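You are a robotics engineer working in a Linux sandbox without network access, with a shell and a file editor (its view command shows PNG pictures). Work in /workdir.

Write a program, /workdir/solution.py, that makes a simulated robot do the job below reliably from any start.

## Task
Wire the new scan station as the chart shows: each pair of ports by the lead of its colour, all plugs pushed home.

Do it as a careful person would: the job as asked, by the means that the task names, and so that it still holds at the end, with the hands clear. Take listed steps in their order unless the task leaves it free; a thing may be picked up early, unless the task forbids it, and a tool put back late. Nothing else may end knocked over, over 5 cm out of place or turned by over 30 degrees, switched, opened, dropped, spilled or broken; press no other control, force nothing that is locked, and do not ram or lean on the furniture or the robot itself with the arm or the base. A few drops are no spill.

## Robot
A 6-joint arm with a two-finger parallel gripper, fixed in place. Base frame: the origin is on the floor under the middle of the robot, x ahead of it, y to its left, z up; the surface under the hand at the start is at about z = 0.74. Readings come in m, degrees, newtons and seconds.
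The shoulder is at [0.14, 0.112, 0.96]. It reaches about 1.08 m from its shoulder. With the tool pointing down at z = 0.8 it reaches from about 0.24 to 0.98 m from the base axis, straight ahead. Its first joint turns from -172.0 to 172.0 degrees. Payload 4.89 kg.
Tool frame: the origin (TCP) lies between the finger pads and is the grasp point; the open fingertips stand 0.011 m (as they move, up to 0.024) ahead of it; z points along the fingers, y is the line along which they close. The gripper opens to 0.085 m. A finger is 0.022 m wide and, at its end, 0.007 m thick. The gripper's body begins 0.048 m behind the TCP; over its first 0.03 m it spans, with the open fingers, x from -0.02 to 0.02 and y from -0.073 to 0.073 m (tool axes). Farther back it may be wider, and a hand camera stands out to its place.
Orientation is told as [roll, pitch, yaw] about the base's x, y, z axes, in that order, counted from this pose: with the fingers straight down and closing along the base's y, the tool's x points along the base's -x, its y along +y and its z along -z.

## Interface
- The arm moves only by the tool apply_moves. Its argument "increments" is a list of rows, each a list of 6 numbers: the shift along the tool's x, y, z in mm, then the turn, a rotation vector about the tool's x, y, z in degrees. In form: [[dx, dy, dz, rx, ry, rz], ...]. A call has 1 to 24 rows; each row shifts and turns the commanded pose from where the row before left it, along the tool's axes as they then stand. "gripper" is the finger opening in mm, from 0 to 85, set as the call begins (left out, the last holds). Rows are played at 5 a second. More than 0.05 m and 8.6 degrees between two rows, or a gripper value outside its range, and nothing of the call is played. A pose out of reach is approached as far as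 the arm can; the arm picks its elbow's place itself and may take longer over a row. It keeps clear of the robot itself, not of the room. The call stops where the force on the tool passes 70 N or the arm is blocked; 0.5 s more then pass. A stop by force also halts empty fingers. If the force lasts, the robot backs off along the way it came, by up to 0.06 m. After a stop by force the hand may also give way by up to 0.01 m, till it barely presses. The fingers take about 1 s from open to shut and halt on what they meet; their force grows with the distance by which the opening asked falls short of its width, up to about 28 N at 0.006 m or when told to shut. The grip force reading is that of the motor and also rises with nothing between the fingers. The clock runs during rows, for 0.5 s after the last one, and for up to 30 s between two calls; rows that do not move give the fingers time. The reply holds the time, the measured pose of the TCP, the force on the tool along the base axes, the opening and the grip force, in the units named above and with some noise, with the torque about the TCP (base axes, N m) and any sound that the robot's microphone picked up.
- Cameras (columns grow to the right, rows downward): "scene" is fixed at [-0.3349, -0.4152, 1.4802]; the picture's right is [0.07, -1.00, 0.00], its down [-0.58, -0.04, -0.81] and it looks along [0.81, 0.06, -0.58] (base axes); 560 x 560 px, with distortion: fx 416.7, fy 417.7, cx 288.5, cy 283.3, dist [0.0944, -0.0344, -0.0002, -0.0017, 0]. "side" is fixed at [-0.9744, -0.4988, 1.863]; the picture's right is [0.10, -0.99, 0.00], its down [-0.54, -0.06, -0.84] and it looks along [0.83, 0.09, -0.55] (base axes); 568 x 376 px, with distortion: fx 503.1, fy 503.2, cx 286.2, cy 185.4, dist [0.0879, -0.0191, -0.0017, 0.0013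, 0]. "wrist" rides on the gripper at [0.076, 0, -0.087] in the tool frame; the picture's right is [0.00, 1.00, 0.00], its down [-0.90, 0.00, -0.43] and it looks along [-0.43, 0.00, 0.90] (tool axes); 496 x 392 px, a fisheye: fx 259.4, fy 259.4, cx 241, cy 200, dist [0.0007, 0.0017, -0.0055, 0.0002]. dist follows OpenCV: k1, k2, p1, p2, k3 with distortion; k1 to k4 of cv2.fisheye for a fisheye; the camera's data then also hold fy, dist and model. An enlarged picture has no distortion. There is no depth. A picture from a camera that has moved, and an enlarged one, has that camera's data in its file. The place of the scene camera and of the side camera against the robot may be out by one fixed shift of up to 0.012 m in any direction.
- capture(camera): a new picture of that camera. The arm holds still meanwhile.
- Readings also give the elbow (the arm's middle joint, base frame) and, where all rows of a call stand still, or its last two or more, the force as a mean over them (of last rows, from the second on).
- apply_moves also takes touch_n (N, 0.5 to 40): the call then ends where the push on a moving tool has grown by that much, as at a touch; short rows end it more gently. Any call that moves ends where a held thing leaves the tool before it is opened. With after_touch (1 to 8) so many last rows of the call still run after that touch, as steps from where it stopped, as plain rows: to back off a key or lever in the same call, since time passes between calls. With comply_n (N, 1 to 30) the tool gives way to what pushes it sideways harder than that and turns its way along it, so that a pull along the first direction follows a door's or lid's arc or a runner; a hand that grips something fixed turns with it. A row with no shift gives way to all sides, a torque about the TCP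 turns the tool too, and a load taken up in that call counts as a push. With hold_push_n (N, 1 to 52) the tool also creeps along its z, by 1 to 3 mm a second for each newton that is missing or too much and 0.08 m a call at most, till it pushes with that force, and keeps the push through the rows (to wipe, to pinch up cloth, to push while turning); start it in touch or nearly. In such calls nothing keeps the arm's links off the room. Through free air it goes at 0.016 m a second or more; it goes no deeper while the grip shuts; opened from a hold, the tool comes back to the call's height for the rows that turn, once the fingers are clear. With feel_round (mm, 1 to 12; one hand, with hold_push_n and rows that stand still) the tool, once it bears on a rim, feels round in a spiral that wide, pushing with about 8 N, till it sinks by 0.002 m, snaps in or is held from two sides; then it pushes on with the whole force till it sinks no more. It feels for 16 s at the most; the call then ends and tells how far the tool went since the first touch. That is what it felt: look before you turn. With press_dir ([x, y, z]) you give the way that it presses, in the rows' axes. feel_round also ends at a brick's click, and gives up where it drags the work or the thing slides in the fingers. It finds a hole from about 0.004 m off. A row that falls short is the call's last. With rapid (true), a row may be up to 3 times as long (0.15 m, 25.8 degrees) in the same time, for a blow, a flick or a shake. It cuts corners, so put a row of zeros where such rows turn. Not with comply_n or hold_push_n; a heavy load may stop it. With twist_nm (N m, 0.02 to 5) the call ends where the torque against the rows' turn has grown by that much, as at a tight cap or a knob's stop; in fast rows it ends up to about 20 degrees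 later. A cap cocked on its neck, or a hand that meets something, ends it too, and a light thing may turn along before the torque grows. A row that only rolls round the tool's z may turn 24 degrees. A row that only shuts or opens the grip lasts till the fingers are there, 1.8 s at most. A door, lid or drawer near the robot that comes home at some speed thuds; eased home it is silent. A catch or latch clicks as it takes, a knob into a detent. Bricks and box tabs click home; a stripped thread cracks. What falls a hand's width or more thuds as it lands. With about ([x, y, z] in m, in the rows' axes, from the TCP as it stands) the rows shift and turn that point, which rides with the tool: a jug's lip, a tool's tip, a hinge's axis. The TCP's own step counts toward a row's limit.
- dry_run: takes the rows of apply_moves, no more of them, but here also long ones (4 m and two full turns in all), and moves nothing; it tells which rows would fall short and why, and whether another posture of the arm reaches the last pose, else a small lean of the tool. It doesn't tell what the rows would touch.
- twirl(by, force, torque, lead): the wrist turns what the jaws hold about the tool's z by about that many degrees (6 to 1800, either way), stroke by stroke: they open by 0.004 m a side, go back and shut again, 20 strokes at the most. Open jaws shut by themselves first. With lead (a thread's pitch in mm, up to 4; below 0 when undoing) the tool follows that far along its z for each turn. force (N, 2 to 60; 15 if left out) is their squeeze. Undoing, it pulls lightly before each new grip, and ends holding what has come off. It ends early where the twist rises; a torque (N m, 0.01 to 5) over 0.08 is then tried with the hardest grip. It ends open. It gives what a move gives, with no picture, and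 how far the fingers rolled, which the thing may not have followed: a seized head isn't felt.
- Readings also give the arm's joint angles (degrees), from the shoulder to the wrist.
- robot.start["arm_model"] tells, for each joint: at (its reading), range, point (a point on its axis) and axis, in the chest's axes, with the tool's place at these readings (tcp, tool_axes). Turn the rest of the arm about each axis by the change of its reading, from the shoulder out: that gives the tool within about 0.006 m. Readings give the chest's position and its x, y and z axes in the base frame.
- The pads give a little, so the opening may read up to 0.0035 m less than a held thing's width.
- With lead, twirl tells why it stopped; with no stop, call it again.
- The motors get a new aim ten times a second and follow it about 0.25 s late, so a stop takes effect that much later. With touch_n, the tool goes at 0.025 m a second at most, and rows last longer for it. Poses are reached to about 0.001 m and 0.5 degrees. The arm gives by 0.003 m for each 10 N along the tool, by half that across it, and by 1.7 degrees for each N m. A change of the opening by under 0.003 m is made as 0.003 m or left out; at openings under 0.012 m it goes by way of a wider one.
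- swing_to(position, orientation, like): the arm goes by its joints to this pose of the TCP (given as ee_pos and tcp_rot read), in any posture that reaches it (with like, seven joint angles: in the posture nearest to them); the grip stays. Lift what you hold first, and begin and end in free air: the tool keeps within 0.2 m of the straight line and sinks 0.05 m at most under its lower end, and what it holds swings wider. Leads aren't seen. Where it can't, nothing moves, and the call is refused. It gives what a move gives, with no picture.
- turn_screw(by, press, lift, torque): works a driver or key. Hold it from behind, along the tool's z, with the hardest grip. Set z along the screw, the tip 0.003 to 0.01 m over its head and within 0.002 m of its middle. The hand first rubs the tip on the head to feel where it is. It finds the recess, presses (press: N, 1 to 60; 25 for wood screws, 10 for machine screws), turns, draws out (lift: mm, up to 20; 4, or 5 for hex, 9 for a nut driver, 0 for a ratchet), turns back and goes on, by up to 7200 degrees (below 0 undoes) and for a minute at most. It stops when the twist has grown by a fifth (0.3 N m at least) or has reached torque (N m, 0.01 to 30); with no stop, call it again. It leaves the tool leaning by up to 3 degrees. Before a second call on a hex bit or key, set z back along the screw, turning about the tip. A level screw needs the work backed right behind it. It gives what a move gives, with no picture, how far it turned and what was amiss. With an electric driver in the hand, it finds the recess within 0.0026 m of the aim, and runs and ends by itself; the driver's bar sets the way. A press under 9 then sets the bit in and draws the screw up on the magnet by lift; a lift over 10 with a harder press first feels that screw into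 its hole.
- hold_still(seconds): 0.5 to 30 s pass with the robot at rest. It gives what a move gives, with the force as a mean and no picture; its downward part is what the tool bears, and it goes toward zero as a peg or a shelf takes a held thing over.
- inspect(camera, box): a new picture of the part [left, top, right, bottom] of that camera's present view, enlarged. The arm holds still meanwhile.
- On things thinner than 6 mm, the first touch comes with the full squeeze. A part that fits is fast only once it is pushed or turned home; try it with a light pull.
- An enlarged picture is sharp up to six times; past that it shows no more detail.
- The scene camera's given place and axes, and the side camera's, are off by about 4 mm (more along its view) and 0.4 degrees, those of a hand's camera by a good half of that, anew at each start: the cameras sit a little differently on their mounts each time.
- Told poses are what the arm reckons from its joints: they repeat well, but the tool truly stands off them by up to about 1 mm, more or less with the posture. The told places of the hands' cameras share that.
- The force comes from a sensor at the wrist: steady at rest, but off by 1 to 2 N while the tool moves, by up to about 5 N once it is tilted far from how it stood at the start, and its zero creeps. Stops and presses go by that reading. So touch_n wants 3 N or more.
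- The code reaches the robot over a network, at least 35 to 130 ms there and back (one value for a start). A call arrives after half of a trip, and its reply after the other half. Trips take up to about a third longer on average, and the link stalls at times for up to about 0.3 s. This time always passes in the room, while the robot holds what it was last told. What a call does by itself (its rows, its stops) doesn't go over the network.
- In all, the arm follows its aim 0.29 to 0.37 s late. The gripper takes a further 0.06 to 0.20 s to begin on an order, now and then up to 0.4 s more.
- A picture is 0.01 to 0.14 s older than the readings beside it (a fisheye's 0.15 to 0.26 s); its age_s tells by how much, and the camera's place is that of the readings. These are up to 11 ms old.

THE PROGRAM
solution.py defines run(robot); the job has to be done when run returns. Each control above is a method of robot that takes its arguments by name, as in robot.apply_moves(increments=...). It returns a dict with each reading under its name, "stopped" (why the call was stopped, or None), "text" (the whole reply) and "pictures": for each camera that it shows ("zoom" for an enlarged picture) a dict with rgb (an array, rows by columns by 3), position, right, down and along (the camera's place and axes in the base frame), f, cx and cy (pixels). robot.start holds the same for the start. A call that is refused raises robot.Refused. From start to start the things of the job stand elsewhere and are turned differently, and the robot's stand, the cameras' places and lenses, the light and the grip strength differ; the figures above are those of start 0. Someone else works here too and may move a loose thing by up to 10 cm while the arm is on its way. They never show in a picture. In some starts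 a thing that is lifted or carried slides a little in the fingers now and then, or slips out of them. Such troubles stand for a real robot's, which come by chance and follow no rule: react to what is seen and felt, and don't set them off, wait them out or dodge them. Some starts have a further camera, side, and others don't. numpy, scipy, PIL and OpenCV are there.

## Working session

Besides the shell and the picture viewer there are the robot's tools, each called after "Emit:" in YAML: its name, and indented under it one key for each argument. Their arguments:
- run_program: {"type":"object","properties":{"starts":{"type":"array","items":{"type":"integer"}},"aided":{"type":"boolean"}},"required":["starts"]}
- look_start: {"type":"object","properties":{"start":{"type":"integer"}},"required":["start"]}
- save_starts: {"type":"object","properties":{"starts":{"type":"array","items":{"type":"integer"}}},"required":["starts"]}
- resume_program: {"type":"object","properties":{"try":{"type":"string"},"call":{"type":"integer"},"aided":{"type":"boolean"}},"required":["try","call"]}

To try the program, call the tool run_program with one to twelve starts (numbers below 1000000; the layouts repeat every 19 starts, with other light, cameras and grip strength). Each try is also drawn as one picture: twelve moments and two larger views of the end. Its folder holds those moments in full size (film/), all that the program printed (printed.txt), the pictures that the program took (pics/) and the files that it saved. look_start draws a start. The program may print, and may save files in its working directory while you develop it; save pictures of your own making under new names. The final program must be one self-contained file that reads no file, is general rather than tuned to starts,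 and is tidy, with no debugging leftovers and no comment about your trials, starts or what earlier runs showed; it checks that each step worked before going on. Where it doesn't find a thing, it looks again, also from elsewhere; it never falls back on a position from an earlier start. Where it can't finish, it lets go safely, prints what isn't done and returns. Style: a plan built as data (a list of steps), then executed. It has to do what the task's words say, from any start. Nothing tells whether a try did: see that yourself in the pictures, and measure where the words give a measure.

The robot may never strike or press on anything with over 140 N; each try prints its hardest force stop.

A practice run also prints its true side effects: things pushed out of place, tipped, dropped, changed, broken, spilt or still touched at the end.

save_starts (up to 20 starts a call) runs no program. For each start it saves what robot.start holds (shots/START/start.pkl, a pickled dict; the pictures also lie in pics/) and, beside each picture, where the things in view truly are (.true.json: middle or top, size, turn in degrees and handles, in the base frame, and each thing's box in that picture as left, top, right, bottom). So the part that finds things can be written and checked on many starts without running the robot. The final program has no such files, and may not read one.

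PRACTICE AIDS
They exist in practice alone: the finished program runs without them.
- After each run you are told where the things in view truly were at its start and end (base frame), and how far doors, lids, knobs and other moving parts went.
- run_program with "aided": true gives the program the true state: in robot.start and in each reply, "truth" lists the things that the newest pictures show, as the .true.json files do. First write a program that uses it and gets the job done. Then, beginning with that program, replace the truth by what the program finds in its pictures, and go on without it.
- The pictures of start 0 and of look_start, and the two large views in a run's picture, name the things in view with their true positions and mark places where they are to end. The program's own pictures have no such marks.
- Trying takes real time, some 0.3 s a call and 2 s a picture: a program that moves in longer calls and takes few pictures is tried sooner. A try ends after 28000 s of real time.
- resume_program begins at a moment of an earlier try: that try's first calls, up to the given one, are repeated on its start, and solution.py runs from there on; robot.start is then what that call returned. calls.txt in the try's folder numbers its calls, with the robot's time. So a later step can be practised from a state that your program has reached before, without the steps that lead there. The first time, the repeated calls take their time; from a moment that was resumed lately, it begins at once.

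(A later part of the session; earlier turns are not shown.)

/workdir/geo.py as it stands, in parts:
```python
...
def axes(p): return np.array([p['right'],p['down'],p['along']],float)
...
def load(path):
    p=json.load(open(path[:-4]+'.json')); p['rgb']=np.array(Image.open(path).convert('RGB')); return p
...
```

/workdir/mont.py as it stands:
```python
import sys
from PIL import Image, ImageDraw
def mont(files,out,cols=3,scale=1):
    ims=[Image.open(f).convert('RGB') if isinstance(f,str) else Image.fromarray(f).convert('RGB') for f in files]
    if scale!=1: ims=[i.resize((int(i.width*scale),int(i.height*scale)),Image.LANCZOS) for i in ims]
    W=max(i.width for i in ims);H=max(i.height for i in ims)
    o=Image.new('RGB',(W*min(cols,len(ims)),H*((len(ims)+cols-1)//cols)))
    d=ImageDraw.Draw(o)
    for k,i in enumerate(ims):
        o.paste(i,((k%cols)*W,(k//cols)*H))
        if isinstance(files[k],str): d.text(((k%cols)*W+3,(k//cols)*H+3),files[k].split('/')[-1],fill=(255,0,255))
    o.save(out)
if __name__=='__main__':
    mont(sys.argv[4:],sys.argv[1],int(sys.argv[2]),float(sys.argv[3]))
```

View /workdir/tmp/a.png

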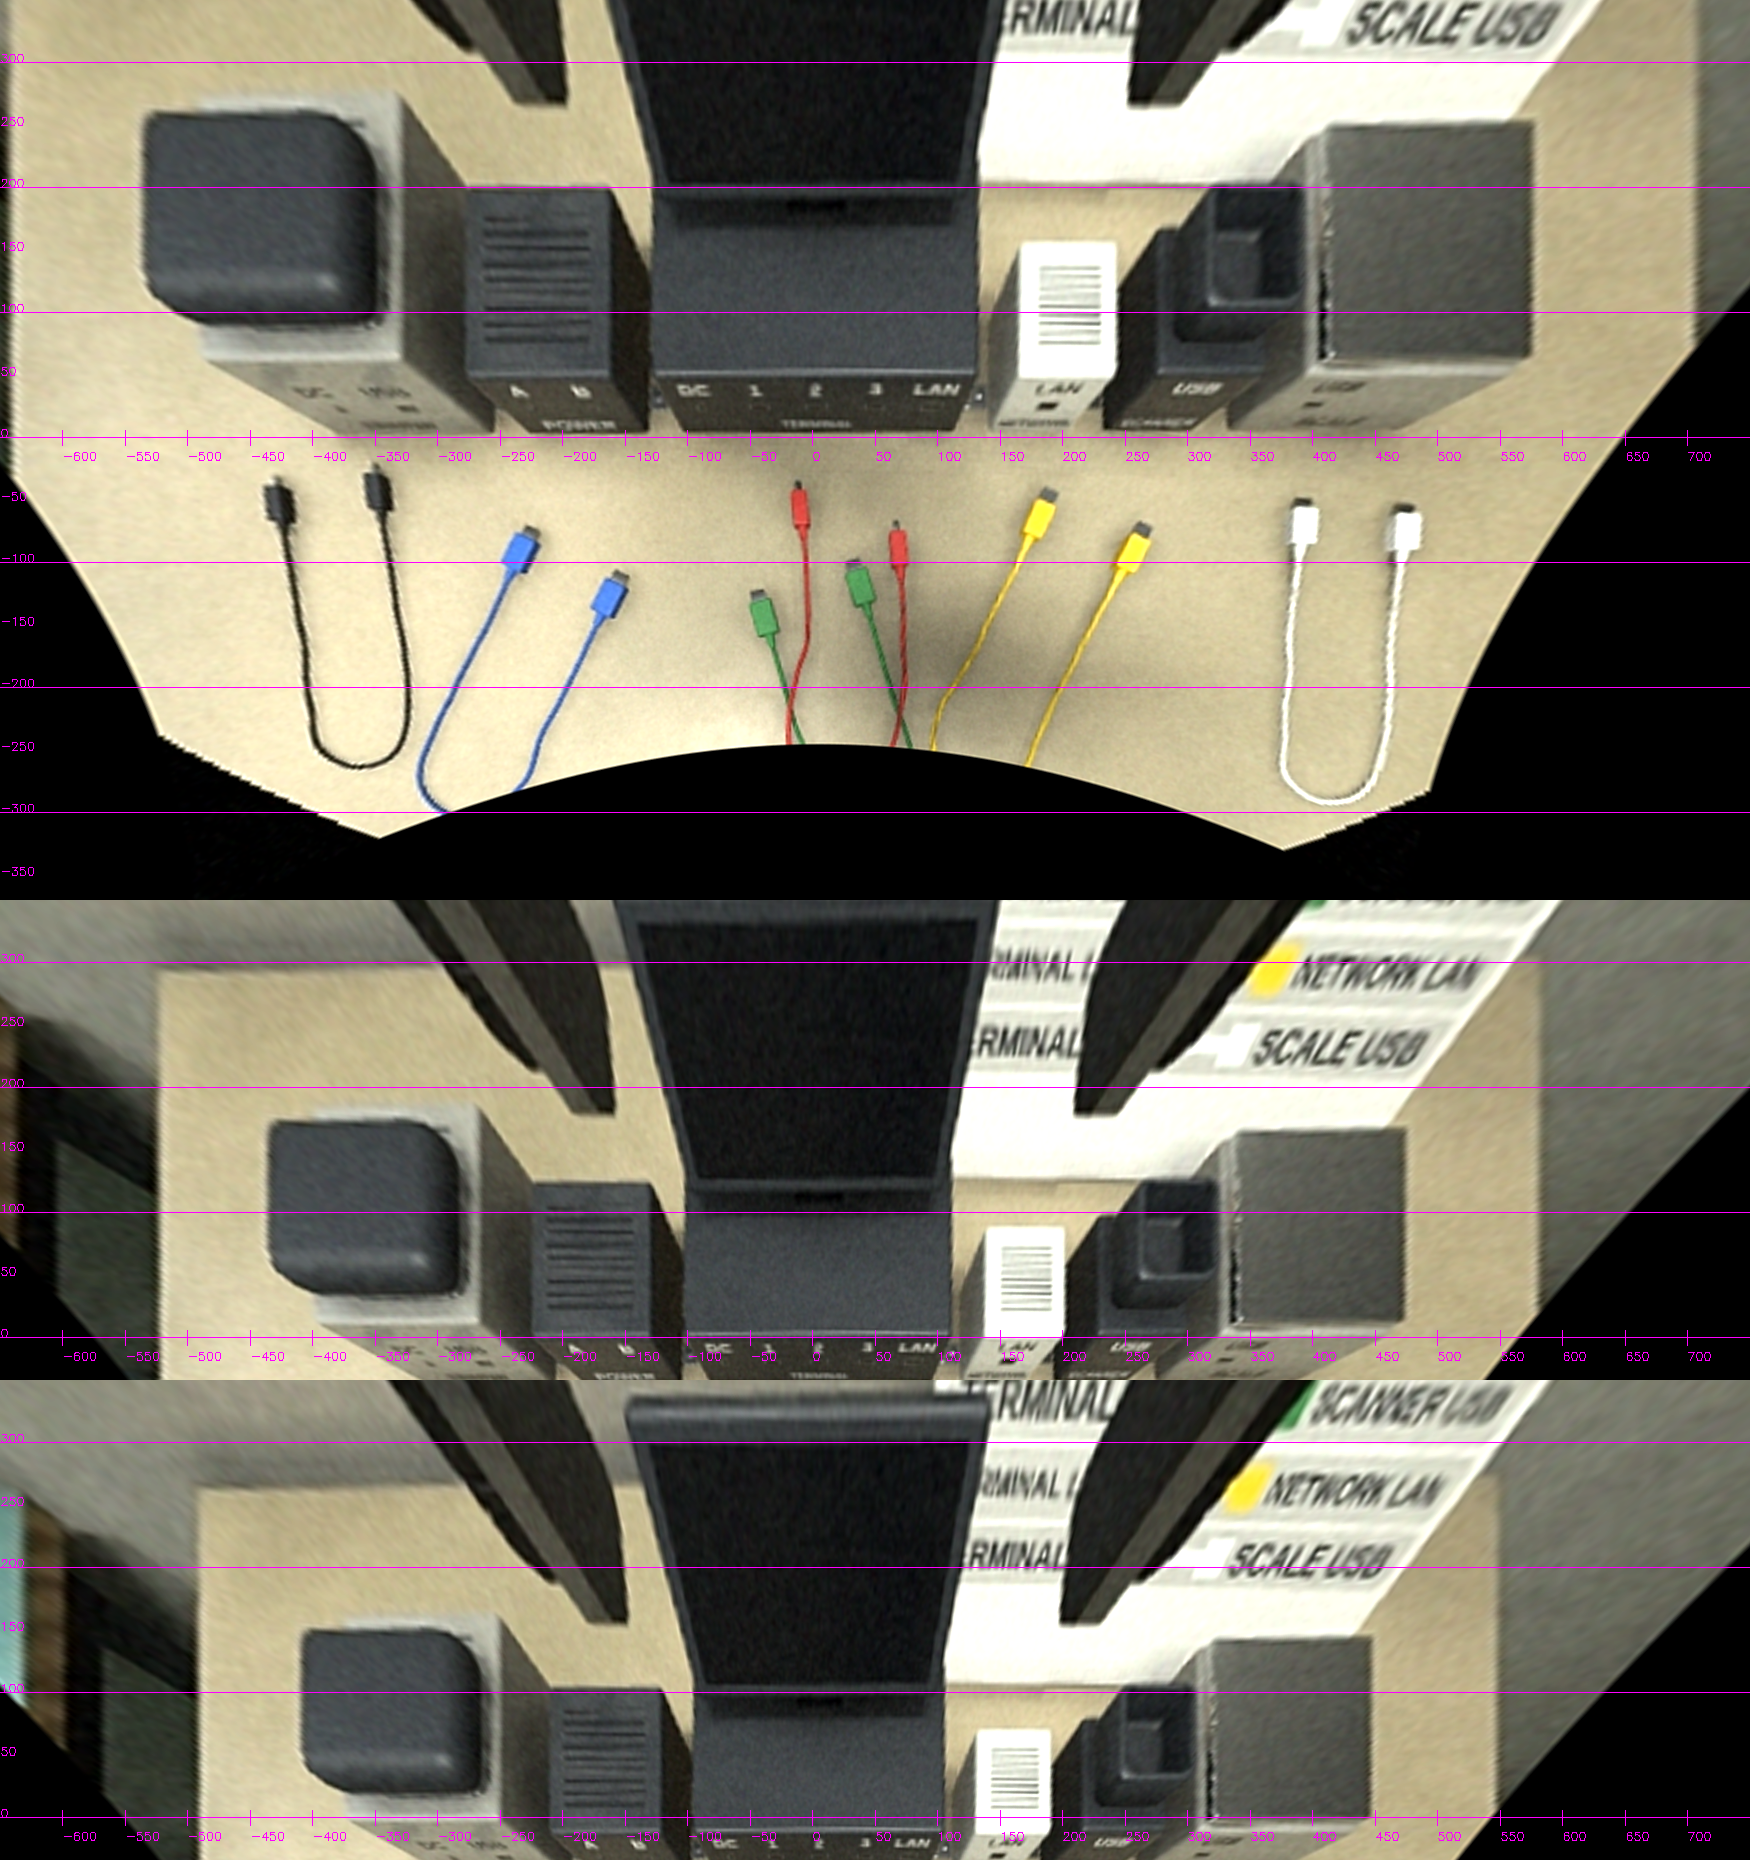

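```bash
mkdir -p /workdir/src; cd /workdir; cat > src/a_base.py <<'EOF'
"""Wires the scan station as its chart shows.

The program finds the row of devices, measures the ports with the hand camera, reads the
chart, and then plugs the leads in one plug at a time. Lengths are in metres. The station
frame has its origin on the table under the port TERMINAL 2, x to the right along the
fronts, y into the devices and z up.
"""
import itertools
from dataclasses import dataclass, field

import cv2
import numpy as np
from scipy import ndimage
from scipy.optimize import least_squares, linear_sum_assignment
from scipy.spatial.transform import Rotation

MM = 0.001
UP = np.array([0.0, 0.0, 1.0])
TABLE_Z = 0.74


# --------------------------------------------------------------------------- the things

@dataclass(frozen=True)
class Kind:
    """Measures of a type of plug and of the opening that takes it."""
    name: str
    width: float
    height: float
    tip: float
    tip_size: tuple
    hole: tuple


DC = Kind("DC", 13 * MM, 13 * MM, 10 * MM, (5.5 * MM, 5.5 * MM), (6.6 * MM, 6.6 * MM))
USB = Kind("USB", 18 * MM, 11 * MM, 9 * MM, (12 * MM, 4.5 * MM), (13.2 * MM, 5.7 * MM))
LAN = Kind("LAN", 16 * MM, 14 * MM, 13 * MM, (11.7 * MM, 8 * MM), (12.9 * MM, 9.2 * MM))
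BODY = 28 * MM
BOOT = 10 * MM
CABLE = 4 * MM


@dataclass(frozen=True)
class Port:
    """A port: its name on the chart, its place along the fronts, and its device's shade."""
    name: str
    kind: Kind
    x: float
    dark: bool


PORT_HEIGHT = 40 * MM
PORTS = (
    Port("PRINTER DC", DC, -350 * MM, False), Port("PRINTER USB", USB, -300 * MM, False),
    Port("POWER A", DC, -207 * MM, True), Port("POWER B", DC, -163 * MM, True),
    Port("TERMINAL DC", DC, -84 * MM, True), Port("TERMINAL 1", USB, -42 * MM, True),
    Port("TERMINAL 2", USB, 0.0, True), Port("TERMINAL 3", USB, 42 * MM, True),
    Port("TERMINAL LAN", LAN, 84 * MM, True), Port("NETWORK LAN", LAN, 168 * MM, False),
    Port("SCANNER USB", USB, 263 * MM, True), Port("SCALE USB", USB, 360 * MM, False))

# Housings as left, right, front, back and top in mm, then their grey value.
HOUSINGS = (
    (-390, -260, 0, 165, 90, 120), (-380, -270, 15, 125, 122, 45), (-233, -137, 0, 120, 74, 45),
    (-110, 110, 0, 85, 74, 45), (136, 200, 0, 86, 74, 200), (227, 299, 0, 96, 74, 40),
    (325, 465, 0, 150, 84, 90))


# ---------------------------------------------------------------------------- geometry

@dataclass
class Pose:
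    """A place and three axes (the columns of R)."""
    p: np.ndarray
    R: np.ndarray

    def __mul__(self, other):
        return Pose(self.p + self.R @ other.p, self.R @ other.R)

    def __call__(self, points):
        return np.asarray(points, float) @ self.R.T + self.p

    def inverse(self):
        return Pose(-self.R.T @ self.p, self.R.T)

    def nudged(self, step):
        """Shifted (mm) and turned (degrees) along its own axes."""
        step = np.asarray(step, float)
        return self * Pose(step[:3] * MM, Rotation.from_rotvec(np.radians(step[3:])).as_matrix())

    def shifted(self, shift):
        return Pose(self.p + shift, self.R)


def turn(axis, degrees):
    return Rotation.from_euler(axis, degrees, degrees=True).as_matrix()


def unit(v):
    v = np.asarray(v, float)
    return v / np.maximum(np.linalg.norm(v, axis=-1, keepdims=True), 1e-12)


def grey(rgb):
    return cv2.cvtColor(np.asarray(rgb, np.float32), cv2.COLOR_RGB2GRAY)


def blur(image, sigma):
    return cv2.GaussianBlur(image, (0, 0), sigma)


class View:
    """A picture with its camera; the pose's axes are right, down and along."""

    def __init__(self, picture, pose=None):
        self.picture = picture
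        self.rgb = np.asarray(picture["rgb"], np.float32)
        self.pose = pose or Pose(np.array(picture["position"], float),
                                 np.array([picture[k] for k in ("right", "down", "along")], float).T)

    def at(self, pose):
        return View(self.picture, pose)

    def pixels(self, points, pose=None):
        pose, pic = pose or self.pose, self.picture
        x, y, z = np.moveaxis((np.asarray(points, float) - pose.p) @ pose.R, -1, 0)
        if pic.get("model") == "fisheye":
            r = np.hypot(x, y) + 1e-12
            t = np.arctan2(r, z)
            scale = t * np.polyval([*pic["dist"][::-1], 1], t * t) / r
            a, b = np.where(t < 1.1, x * scale, 9), y * scale
        else:
            z = np.maximum(z, 1e-6)
            a, b = x / z, y / z
            if pic.get("model"):
                k1, k2, p1, p2, k3 = pic["dist"]
                r2 = np.minimum(a * a + b * b, 1.5)
                scale = np.polyval([k3, k2, k1, 1], r2)
                a, b = (a * scale + 2 * p1 * a * b + p2 * (r2 + 2 * a * a),
                        b * scale + 2 * p2 * a * b + p1 * (r2 + 2 * b * b))
        return np.stack([pic["f"] * a + pic["cx"], pic.get("fy", pic["f"]) * b + pic["cy"]], -1)

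    def holds(self, uv, margin=0):
        rows, cols = self.rgb.shape[:2]
        return ((uv[..., 0] >= margin) & (uv[..., 0] <= cols - 1 - margin)
                & (uv[..., 1] >= margin) & (uv[..., 1] <= rows - 1 - margin))

    def plane(self, corner, right, down, shape, image=None):
        """The picture laid onto a plane's grid, and where it covers that grid."""
        rows, cols = np.indices(shape)
        uv = self.pixels(corner + cols[..., None] * right + rows[..., None] * down)
        return sample(self.rgb if image is None else image, uv), self.holds(uv)


def sample(image, uv):
    uv = np.clip(uv, -9999, 9999).astype(np.float32)
    return cv2.remap(image, uv[..., 0], uv[..., 1], cv2.INTER_LINEAR, borderMode=cv2.BORDER_REPLICATE)


def peak(scores):
    """The highest score with its column and row, to a fraction of a cell."""
    _, best, _, (x, y) = cv2.minMaxLoc(scores)
    if not (0 < x < scores.shape[1] - 1 and 0 < y < scores.shape[0] - 1):
        return -1.0, np.array([x, y], float)
    lines = (scores[y, x - 1:x + 2], scores[y - 1:y + 2, x])
    return best, np.array([x, y]) + [0.5 * (a - c) / min(a - 2 * b + c, -1e-9) for a, b, c in lines]


class Trouble(Exception):
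    """A step that did not work."""

EOF
cat > src/b_station.py <<'EOF'

# ------------------------------------------------------------------ finding the station

def station_marks():
    """Points on the housings and on the table round them, with their look (shade, tan)."""
    marks = []
    for left, right, front, back, top, shade in HOUSINGS:
        xs = np.arange(left + 12, right - 11, 20)
        higher = [h for h in HOUSINGS if h[4] > top]
        for x, y in itertools.product(xs, np.arange(front + 12, back - 11, 30)):
            if not any(h[0] - 15 < x < h[1] + 15 and h[2] - 15 < y < h[3] + 40 for h in higher):
                marks.append((x, y, top, shade, 0))
        if front == 0:
            marks += [(x, 0, z, 0.75 * shade, 0.2) for x in xs for z in (20, 55)]
    marks += [(x, y, z, 25, 0) for x in range(-80, 81, 32) for y, z in ((105, 130), (120, 200))]
    marks += [(x, y, 0, 135, 1) for x in range(-480, 561, 30) for y in (-22, -60, -200)]
    marks += [(x, y, 0, 135, 1) for x in (-470, 560) for y in range(0, 121, 30)]
    marks = np.array(marks, float)
    return marks[:, :3] * MM, np.stack([np.log(marks[:, 3]), marks[:, 4]], 1)


def station_scores(view, centre, reach, cell, yaws):
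    """How well the picture fits the station at each yaw and cell (x, y) round the centre."""
    points, looks = station_marks()
    pad, size = int(0.7 / cell), 2 * int(reach / cell) + 1
    total = size + 2 * pad
    rgb = blur(view.rgb, 1.0) + 6
    look = np.dstack([np.log(grey(rgb)), np.clip((rgb[..., 0] - rgb[..., 2]) / rgb.sum(2), -0.05, 0.2),
                      np.ones(rgb.shape[:2], np.float32)])
    if view.picture.get("model") == "fisheye":
        look[int(0.58 * len(look)):, :, 2] = 0
    layers = {}
    for z in set(points[:, 2]):
        corner = np.array([*(centre[:2] - (total // 2) * cell), TABLE_Z + z])
        image, seen = view.plane(corner, np.array([0, cell, 0]), np.array([cell, 0, 0]), (total, total), look)
        seen = (seen & (image[..., 2] > 0.99)).astype(np.float32)[..., None]
        image = (image[..., :2] - [4.3, 0.05]).astype(np.float32) * seen
        layers[z] = np.dstack([image, image * image, seen])
    kinds, members = np.unique(looks, axis=0, return_inverse=True)
    scores = []
    for yaw in yaws:
        cells = np.rint((points @ turn("z", yaw).T)[:, :2] / cell).astype(int) + pad
        sums = np.zeros((len(kinds), size, size, 5), np.float32)
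        for (i, j), z, member in zip(cells, points[:, 2], members.ravel()):
            sums[member] += layers[z][i:i + size, j:j + size]
        count = sums[..., 4:].sum(0) + 1e-6
        weights = kinds[:, None, None, :].astype(np.float32)
        mean, model = sums[..., :2].sum(0) / count, (sums[..., 4:] * weights).sum(0) / count
        spread = sums[..., 2:4].sum(0) / count - mean ** 2
        model_spread = (sums[..., 4:] * weights ** 2).sum(0) / count - model ** 2
        joint = (sums[..., :2] * weights).sum(0) / count - mean * model
        fit = joint / np.sqrt((np.abs(spread) + [0.02, 1e-4]) * (np.abs(model_spread) + 0.02))
        scores.append(fit.mean(-1) * count[..., 0] / len(points))
    return np.array(scores)


def search_station(views, centre, reach, cell, yaws):
    """The station's pose that fits the pictures best, and its mean score."""
    scores = sum(station_scores(view, centre, reach, cell, yaws) for view in views)
    k, i, j = np.unravel_index(np.argmax(scores), scores.shape)
    x, y = centre[:2] + (np.array([i, j]) - scores.shape[1] // 2) * cell
    return Pose(np.array([x, y, TABLE_Z]), turn("z", yaws[k])), scores[k, i, j] / len(views)


def yaw_of(R):
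    return np.degrees(np.arctan2(R[1, 0], R[0, 0]))


def rough_station(views, near=None):
    """Searches all round the robot, unless a pose is known, and then more finely."""
    near = near or search_station(views, np.zeros(3), 1.05, 0.02, np.arange(0, 360, 4.0))[0]
    return search_station(views, near.p, 0.05, 0.004, yaw_of(near.R) + np.arange(-5, 5.1, 0.5))

EOF
cat > build.sh <<'EOF'
#!/bin/bash
cd /workdir; cat src/[a-y]_*.py > lib.py
EOF
chmod +x build.sh; ./build.sh; cat > t3.py <<'EOF'
from lib import *
import pickle,time,json,glob,sys
from mont import mont
ims=[];ST={}
for i in [int(a) for a in sys.argv[1:]]:
    s=pickle.load(open(f'shots/{i}/start.pkl','rb')); V={c:View(p) for c,p in s['pictures'].items()}
    t=time.time(); st,sc=rough_station(list(V.values())); t=time.time()-t
    s1,c1=rough_station([V['scene']])
    ST[i]=(st.p,st.R)
    print(i,np.round(st.p[:2],3),round(yaw_of(st.R),1),round(sc,2),'| scene only',np.round((s1.p-st.p)[:2]*1000),round(yaw_of(s1.R)-yaw_of(st.R),1),round(c1,2),round(t,1),'| reach',np.round([np.linalg.norm(st([x,-0.016,0])[:2]) for x in (-.35,0,.36)],3),'base in st',np.round(st.inverse()([0,0,0.74])[:2],2))
    w,_=V['scene'].plane(st([-.55,.25,.0]),st.R[:,0]*.002,-st.R[:,1]*.002,(310,580)); w=np.clip(w*1.3,0,255).astype(np.uint8)
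    for h in HOUSINGS:
        if h[2]==0: cv2.line(w,(int((h[0]+550)/2),125),(int((h[1]+550)/2),125),(255,0,255))
    ims.append(w)
mont(ims,'tmp/a.png',4,0.8); pickle.dump(ST,open('tmp/st.pkl','wb'))
EOF
python3 t3.py $(seq 0 18)
```

```text
0 [ 0.64  -0.388] -134.5 0.7 | scene only [ 8. -4.] 0.0 0.83 2.5 | reach [0.883 0.733 0.737] base in st [ 0.17 -0.73]
1 [ 0.708 -0.456] -136.0 0.56 | scene only [ 0. 12.] 1.5 0.76 2.3 | reach [0.97  0.827 0.821] base in st [ 0.19 -0.82]
2 [ 0.484 -0.532] -136.0 0.46 | scene only [-4.  4.] 1.0 0.75 2.4 | reach [0.776 0.703 0.8  ] base in st [-0.02 -0.72]
3 [ 0.588 -0.428] -135.0 0.65 | scene only [0. 0.] -0.0 0.83 2.5 | reach [0.841 0.711 0.745] base in st [ 0.11 -0.72]
4 [ 0.528 -0.496] -134.0 0.72 | scene only [16. -4.] -1.0 0.83 2.6 | reach [0.795 0.708 0.79 ] base in st [ 0.01 -0.72]
5 [ 0.532 -0.424] -134.0 0.66 | scene only [12.  8.] -0.5 0.77 2.6 | reach [0.78  0.664 0.724] base in st [ 0.06 -0.68]
6 [ 0.56  -0.448] -135.0 0.61 | scene only [-4.  0.] 0.0 0.81 2.4 | reach [0.818 0.701 0.751] base in st [ 0.08 -0.71]
7 [ 0.548 -0.604] -135.0 0.67 | scene only [-4.  0.] 0.0 0.77 2.4 | reach [0.857 0.8   0.893] base in st [-0.04 -0.81]
8 [ 0.596 -0.504] -136.5 0.66 | scene only [ -8. -12.] 1.5 0.81 2.4 | reach [0.876 0.765 0.808] base in st [ 0.09 -0.78]
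9 [ 0.596 -0.44 ] -134.0 0.62 | scene only [16. 12.] -1.0 0.81 2.4 | reach [0.846 0.725 0.765] base in st [ 0.1  -0.73]
10 [ 0.608 -0.568] -135.0 0.63 | scene only [-4.  4.] -1.5 0.78 2.4 | reach [0.899 0.816 0.88 ] base in st [ 0.03 -0.83]
11 [ 0.556 -0.396] -135.5 0.69 | scene only [-8. -4.] -1.0 0.82 2.6 | reach [0.807 0.667 0.699] base in st [ 0.12 -0.67]
12 [ 0.652 -0.488] -135.0 0.63 | scene only [-4.  0.] 1.0 0.78 2.6 | reach [0.917 0.799 0.827] base in st [ 0.12 -0.81]
13 [ 0.512 -0.492] -135.0 0.67 | scene only [8. 8.] 0.0 0.81 2.5 | reach [0.784 0.694 0.775] base in st [ 0.01 -0.71]
14 [ 0.708 -0.532] -135.5 0.55 | scene only [-4.  4.] 0.5 0.76 2.5 | reach [0.986 0.87  0.889] base in st [ 0.13 -0.88]
15 [0.5   0.592] -43.5 0.52 | scene only [ 0. 12.] -1.5 0.79 2.4 | reach [0.854 0.759 0.821] base in st [ 0.04 -0.77]
16 [ 0.524 -0.512] -137.0 0.54 | scene only [ 0. -4.] 0.5 0.76 2.5 | reach [0.812 0.717 0.787] base in st [ 0.03 -0.73]
17 [ 0.636 -0.4  ] -136.5 0.63 | scene only [-8. -8.] 1.5 0.82 2.3 | reach [0.891 0.736 0.733] base in st [ 0.19 -0.73]
18 [ 0.624 -0.612] -135.0 0.54 | scene only [4. 4.] 1.0 0.8 2.3 | reach [0.93  0.858 0.927] base in st [ 0.01 -0.87]
```

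View /workdir/tmp/a.png

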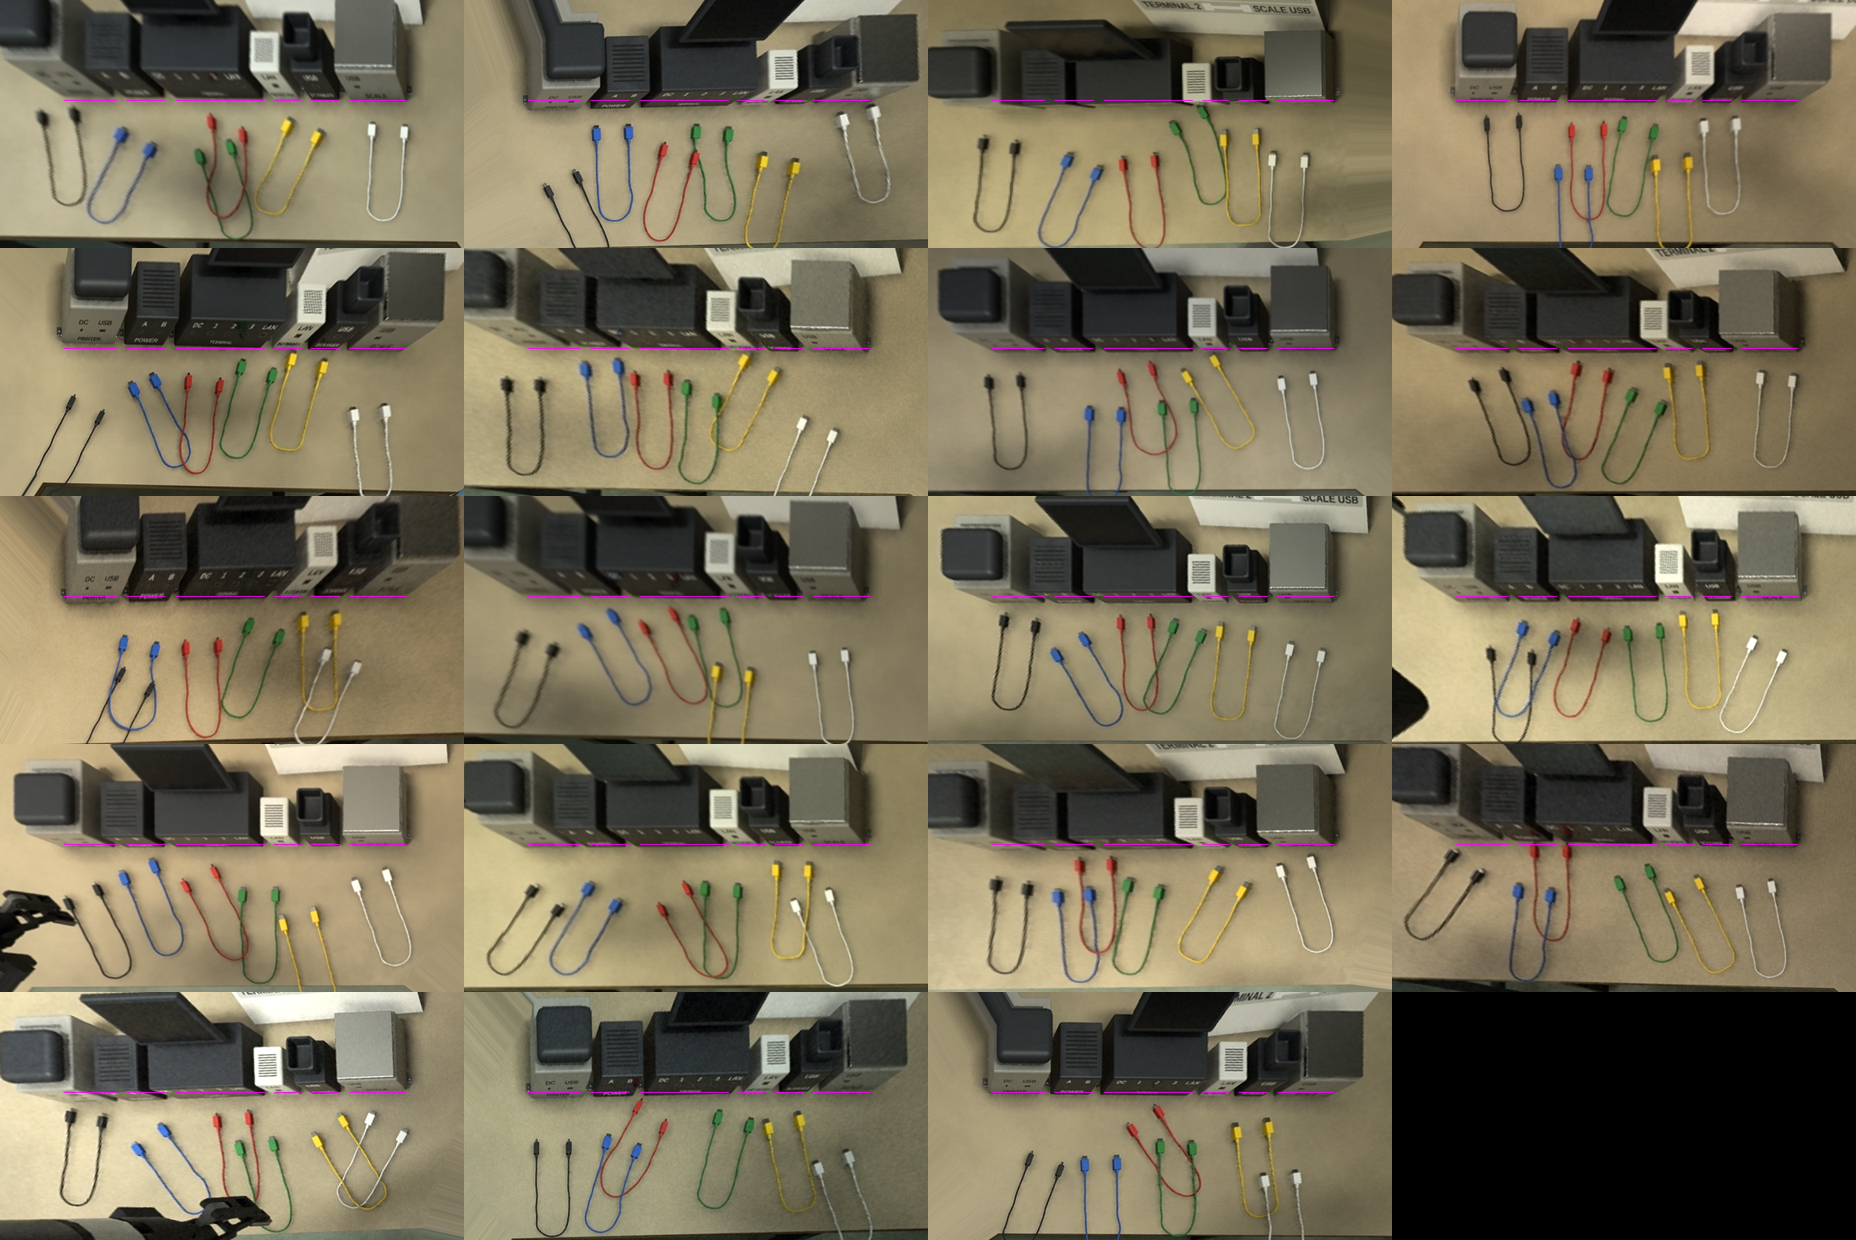

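```bash
cd /workdir; cat > src/c_ports.py <<'EOF'

# ------------------------------------------------------------------ measuring the ports

def port_place(port):
    return np.array([port.x, 0.0, PORT_HEIGHT])


def port_template(port, cell, softness):
    """A port as seen from the front: a dark opening in a light rim."""
    half = [int((size / 2 + 1.8 * MM) / cell) for size in port.kind.hole]
    x, y = np.meshgrid(*[(np.arange(8 * n + 4) - 4 * n - 1.5) * cell / 4 for n in half])
    width, height = port.kind.hole
    if port.kind is DC:
        out = np.hypot(x, y) - width / 2
    else:
        out = np.maximum(abs(x) - width / 2, abs(y) - height / 2)
    image = np.where(out < 0, 0, np.where(out < 0.7 * MM, 1, 0.1 if port.dark else 1)).astype(np.float32)
    image = cv2.resize(image, (2 * half[0] + 1, 2 * half[1] + 1), interpolation=cv2.INTER_AREA)
    return blur(image, softness / cell)


def port_scores(view, station, port, reach, cell, softness):
    """How much each spot of the front within reach of the port's place looks like that port."""
    template = port_template(port, cell, softness)
    n = int(reach / cell)
    rows, cols = n + template.shape[0] // 2, n + template.shape[1] // 2
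    corner = station(port_place(port) + [-cols * cell, 0, rows * cell])
    image, _ = view.plane(corner, station.R[:, 0] * cell, -station.R[:, 2] * cell, (2 * rows + 1, 2 * cols + 1))
    return cv2.matchTemplate(blur(grey(image), 0.5 * softness / cell), template, cv2.TM_CCOEFF_NORMED)


def find_port(view, station, port, reach):
    """The port's place on the front in the base frame, or None if it does not show."""
    cell = 0.15 * MM
    if not view.holds(view.pixels(station(port_place(port))), 12):
        return None
    scores = port_scores(view, station, port, reach, cell, 0.3 * MM)
    score, spot = peak(scores)
    x, y = (spot - len(scores) // 2) * cell
    return station(port_place(port) + [x, 0, -y]) if score > 0.62 else None


def match_row(view, station):
    """Moves a rough pose of the station to where the whole row of ports fits the picture."""
    cell, reach = 0.4 * MM, 45 * MM
    dx, dy, yaw = np.meshgrid(np.arange(-24, 24.1, 0.8) * MM, np.arange(-20, 20.1, 0.8) * MM,
                              np.radians(np.arange(-3, 3.1, 0.3)), indexing="ij")
    eye = station.inverse()(view.pose.p)
    ports = [port for port in PORTS if view.holds(view.pixels(station(port_place(port))), 35)]
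    total = 0
    for port in ports:
        scores = port_scores(view, station, port, reach, cell, 0.6 * MM)
        scale = -eye[1] / (dy + yaw * port.x - eye[1])
        x = eye[0] + (port.x + dx - eye[0]) * scale - port.x
        z = (PORT_HEIGHT - eye[2]) * (scale - 1)
        spots = np.stack([x, -z], -1).reshape(len(dx), -1, 2) / cell + len(scores) // 2
        total = total + sample(scores, spots).ravel()
    if len(ports) < 4 or total.max() < 0.55 * len(ports):
        return None
    best = np.argmax(total)
    return station.nudged([dx.flat[best] / MM, dy.flat[best] / MM, 0, 0, 0, np.degrees(yaw.flat[best])])


def adjust(station, views, sightings):
    """Fits the station's pose and the hand camera's error on its mount to sighted ports.

    Each view also gets a small shift of its own, as the arm stands a little off its readings.
    Returns the station, the camera's correction and those shifts (base frame).
    """
    def unpack(x):
        shifts = x[10:].reshape(-1, 3) * MM
        return station.nudged([*x[:3], 0, 0, x[3]]), Pose(np.zeros(3), np.eye(3)).nudged(x[4:10]), shifts

    def misfit(x):
        pose, fix, shifts = unpack(x)
        errors = [(view.pixels(pose([port_place(port) for port in seen]), (view.pose * fix).shifted(shift))
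                   - list(seen.values())).ravel() / 0.3
                  for view, seen, shift in zip(views, sightings, shifts) if seen]
        return np.concatenate([*errors, x[:4] / [30, 30, 0.7, 5], x[4:7] / 2.0, x[7:10] / 0.25, x[10:] / 0.4])

    return unpack(least_squares(misfit, np.zeros(10 + 3 * len(views)), loss="soft_l1").x)

EOF
cat > src/f_hand.py <<'EOF'

# ----------------------------------------------------------------------------- the hand

DOWN = np.diag([-1.0, 1.0, -1.0])
STILL = [0.0] * 6
FAST, CARRY, CAREFUL = 45 * MM, 22 * MM, 8 * MM


def hand_axes(heading, tilt):
    """Fingers down, the camera behind them, leaning so that they point ahead by tilt (degrees)."""
    return turn("z", heading) @ turn("y", -tilt) @ DOWN


class Hand:
    """The arm, its gripper and its camera, driven by poses in the base frame."""

    def __init__(self, robot):
        self.robot = robot
        self.take(robot.start)
        self.lens = View(robot.start["pictures"]["wrist"])
        self.mount = self.pose.inverse() * self.lens.pose
        self.fix = Pose(np.zeros(3), np.eye(3))
        self.snapped = False

    def take(self, reply):
        axes = Rotation.from_euler("xyz", reply["tcp_rot"], degrees=True).as_matrix() @ DOWN
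        self.pose = Pose(np.array(reply["ee_pos"], float), axes)
        self.force = np.array(reply["ft_force"], float)
        self.opening = reply["gripper_width"]
        self.stopped = reply["stopped"]
        if any(line.startswith("heard") and ("snap" in line or "click" in line)
               for line in reply["text"].splitlines()):
            self.snapped = True

    @property
    def camera(self):
        return self.pose * self.mount * self.fix

    def rows(self, path, step):
        """Rows that lead along straight lines through the poses of the path."""
        rows, at = [], self.pose
        for goal in path:
            spin = Rotation.from_matrix(at.R.T @ goal.R).as_rotvec()
            shift = goal.p - at.p
            count = int(max(np.linalg.norm(shift) / step, np.degrees(np.linalg.norm(spin)) / 7)) + 1
            for k in range(count):
                axes = at.R @ Rotation.from_rotvec(spin * k / count).as_matrix()
                rows.append([float(v) / count for v in (*(axes.T @ shift / MM), *np.degrees(spin))])
            at = goal
        return rows

    def play(self, rows, **options):
        """Plays the rows and tells whether they ran to their end."""
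        for first in range(0, len(rows), 24):
            self.take(self.robot.apply_moves(increments=rows[first:first + 24], **options))
            if self.stopped:
                return False
        return True

    def go(self, *path, step=FAST, within=4 * MM, opening=None):
        """Moves through free air and checks that the hand got there."""
        options = {} if opening is None else {"gripper": float(opening / MM)}
        for _ in range(3):
            if not self.play(self.rows(path, step) + [STILL] * 2, **options):
                raise Trouble(f"a move was stopped: {self.stopped}")
            miss = np.linalg.norm(self.pose.p - path[-1].p)
            if miss <= within:
                return
            path, step = path[-1:], min(step, CARRY)
        if miss > within + 3 * MM:
            raise Trouble("a pose is out of reach")

    def shift(self, shift, step, **options):
        """Shifts the commanded pose, also under load; tells whether it ran to its end."""
        return self.play(self.rows([self.pose.shifted(shift)], step) + [STILL] * 2, **options)

    def grip(self, opening):
        self.play([STILL] * 4, gripper=float(opening / MM))

    def picture(self):
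        view = View(self.robot.capture(camera="wrist")["pictures"]["wrist"])
        return view.at(view.pose * self.fix)

    def zoom(self, point, radius):
        """An enlarged picture of what lies within the radius of a point."""
        rows, cols = self.lens.rgb.shape[:2]
        angle = np.arctan2(radius, np.linalg.norm(point - self.camera.p))
        half = np.clip(self.lens.picture["f"] * angle, 41, rows / 2 - 1)
        u, v = np.clip(self.lens.pixels(point, self.camera), half, [cols - half, rows - half])
        box = [int(value) for value in (u - half, v - half, u + half, v + half)]
        view = View(self.robot.inspect(camera="wrist", box=box)["pictures"]["zoom"])
        return view.at(view.pose * self.fix)

    def facing(self, point, axes, distance, below=0.0):
        """The pose from which the camera sees the point that many degrees below its middle."""
        mount = self.mount * self.fix
        sight = axes @ mount.R @ turn("x", -below)[:, 2]
        return Pose(point - sight * distance - axes @ mount.p, axes)

EOF
cat > src/z_debug.py <<'EOF'


# DEV-ONLY recorder
import pickle as _pickle, time as _time
class _Rec:
    def __init__(s, robot):
        s.robot = robot; s.start = robot.start; s.Refused = robot.Refused; s.log = [("start", {}, s.strip(robot.start))]; s.last = robot.start; s.npic = 0
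    def strip(s, r):
        r = dict(r)
        if r.get("pictures"): r["pictures"] = {c: {k: v for k, v in p.items() if k != "rgb"} for c, p in r["pictures"].items()}
        return r
    def __getattr__(s, name):
        def call(**kw):
            r = getattr(s.robot, name)(**kw); s.log.append((name, kw, s.strip(r))); s.last = r
            if r.get("pictures"): s.npic += 1
            return r
        return call
_run = run
def run(robot):
    global REC
    REC = _Rec(robot)
    try:
        _run(REC)
    finally:
        if not getattr(robot, "offline", False):
            with open("log.pkl", "wb") as f: _pickle.dump(REC.log, f)
def dbg(*a):
    print(f"[c{len(REC.log) - 1} p{REC.npic}]", *[np.round(x, 2) if isinstance(x, (np.ndarray, float, np.floating)) else x for x in a])
EOF
cat > src/m_main.py <<'EOF'

def run(robot):
    hand = Hand(robot)
    station, score = rough_station([View(p) for p in robot.start["pictures"].values()])
    heading = yaw_of(station.R) + 90
    hand.go(hand.facing(station([0, -0.02, 0]), hand_axes(heading, 0), 0.55), opening=0.085)
    st2, score = rough_station([hand.picture()], station)
    dbg("rough", station.p/MM, yaw_of(station.R), st2.p/MM, yaw_of(st2.R), score)
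    station = st2
    heading = yaw_of(station.R) + 90
    hand.go(hand.facing(station([0, 0, PORT_HEIGHT]), hand_axes(heading, 25), 0.3))
    view = hand.zoom(station([0, 0, PORT_HEIGHT]), 0.15)
    station = match_row(view, station)
    dbg("row", station.p/MM, yaw_of(station.R))
    heading = yaw_of(station.R) + 90
    views, sightings = [], []
    for x, swing, tilt in [(-0.11, 0, 20), (-0.25, 30, 15), (-0.285, 0, 20), (-0.15, -30, 40), (0.084, 0, 20), (0.15, 30, 40), (0.27, 0, 20), (0.22, -30, 15)]:
        aim = station([x, 0, PORT_HEIGHT])
        hand.go(hand.facing(aim, hand_axes(heading + swing, tilt), 0.26))
        view = hand.zoom(aim, 0.125)
        found = {port: find_port(view, station, port, 7 * MM) for port in PORTS}
        views.append(view); sightings.append({port: view.pixels(p) for port, p in found.items() if p is not None})
        dbg(x, [(port.name, np.round((station.inverse()(p) - port_place(port))[::2] / MM, 1).tolist()) for port, p in found.items() if p is not None])
    station, hand.fix, shifts = adjust(station, views, sightings)
    dbg("station", station.p / MM, yaw_of(station.R), "fix", hand.fix.p / MM, np.degrees(Rotation.from_matrix(hand.fix.R).as_rotvec()), (shifts @ station.R / MM).round(1).tolist())
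    dbg("mount", hand.mount.p / MM)
    heading = yaw_of(station.R) + 90
    # chart
    hand.go(hand.facing(station([0.3, 0.27, 0.18]), hand_axes(heading, 40), 0.5))
    hand.zoom(station([0.3, 0.27, 0.18]), 0.33)
    # survey
    for x in (0.33, 0.02, -0.3):
        aim = station([x, -0.15, 0])
        hand.go(hand.facing(aim, hand_axes(heading, 0), 0.45, -22))
        hand.picture()
        hand.zoom(aim, 0.2)
EOF
cat > build.sh <<'EOF'
#!/bin/bash
cd /workdir; cat src/[a-z]_*.py > lib.py; cp lib.py solution.py
EOF
./build.sh
```

```text
(no output)
```

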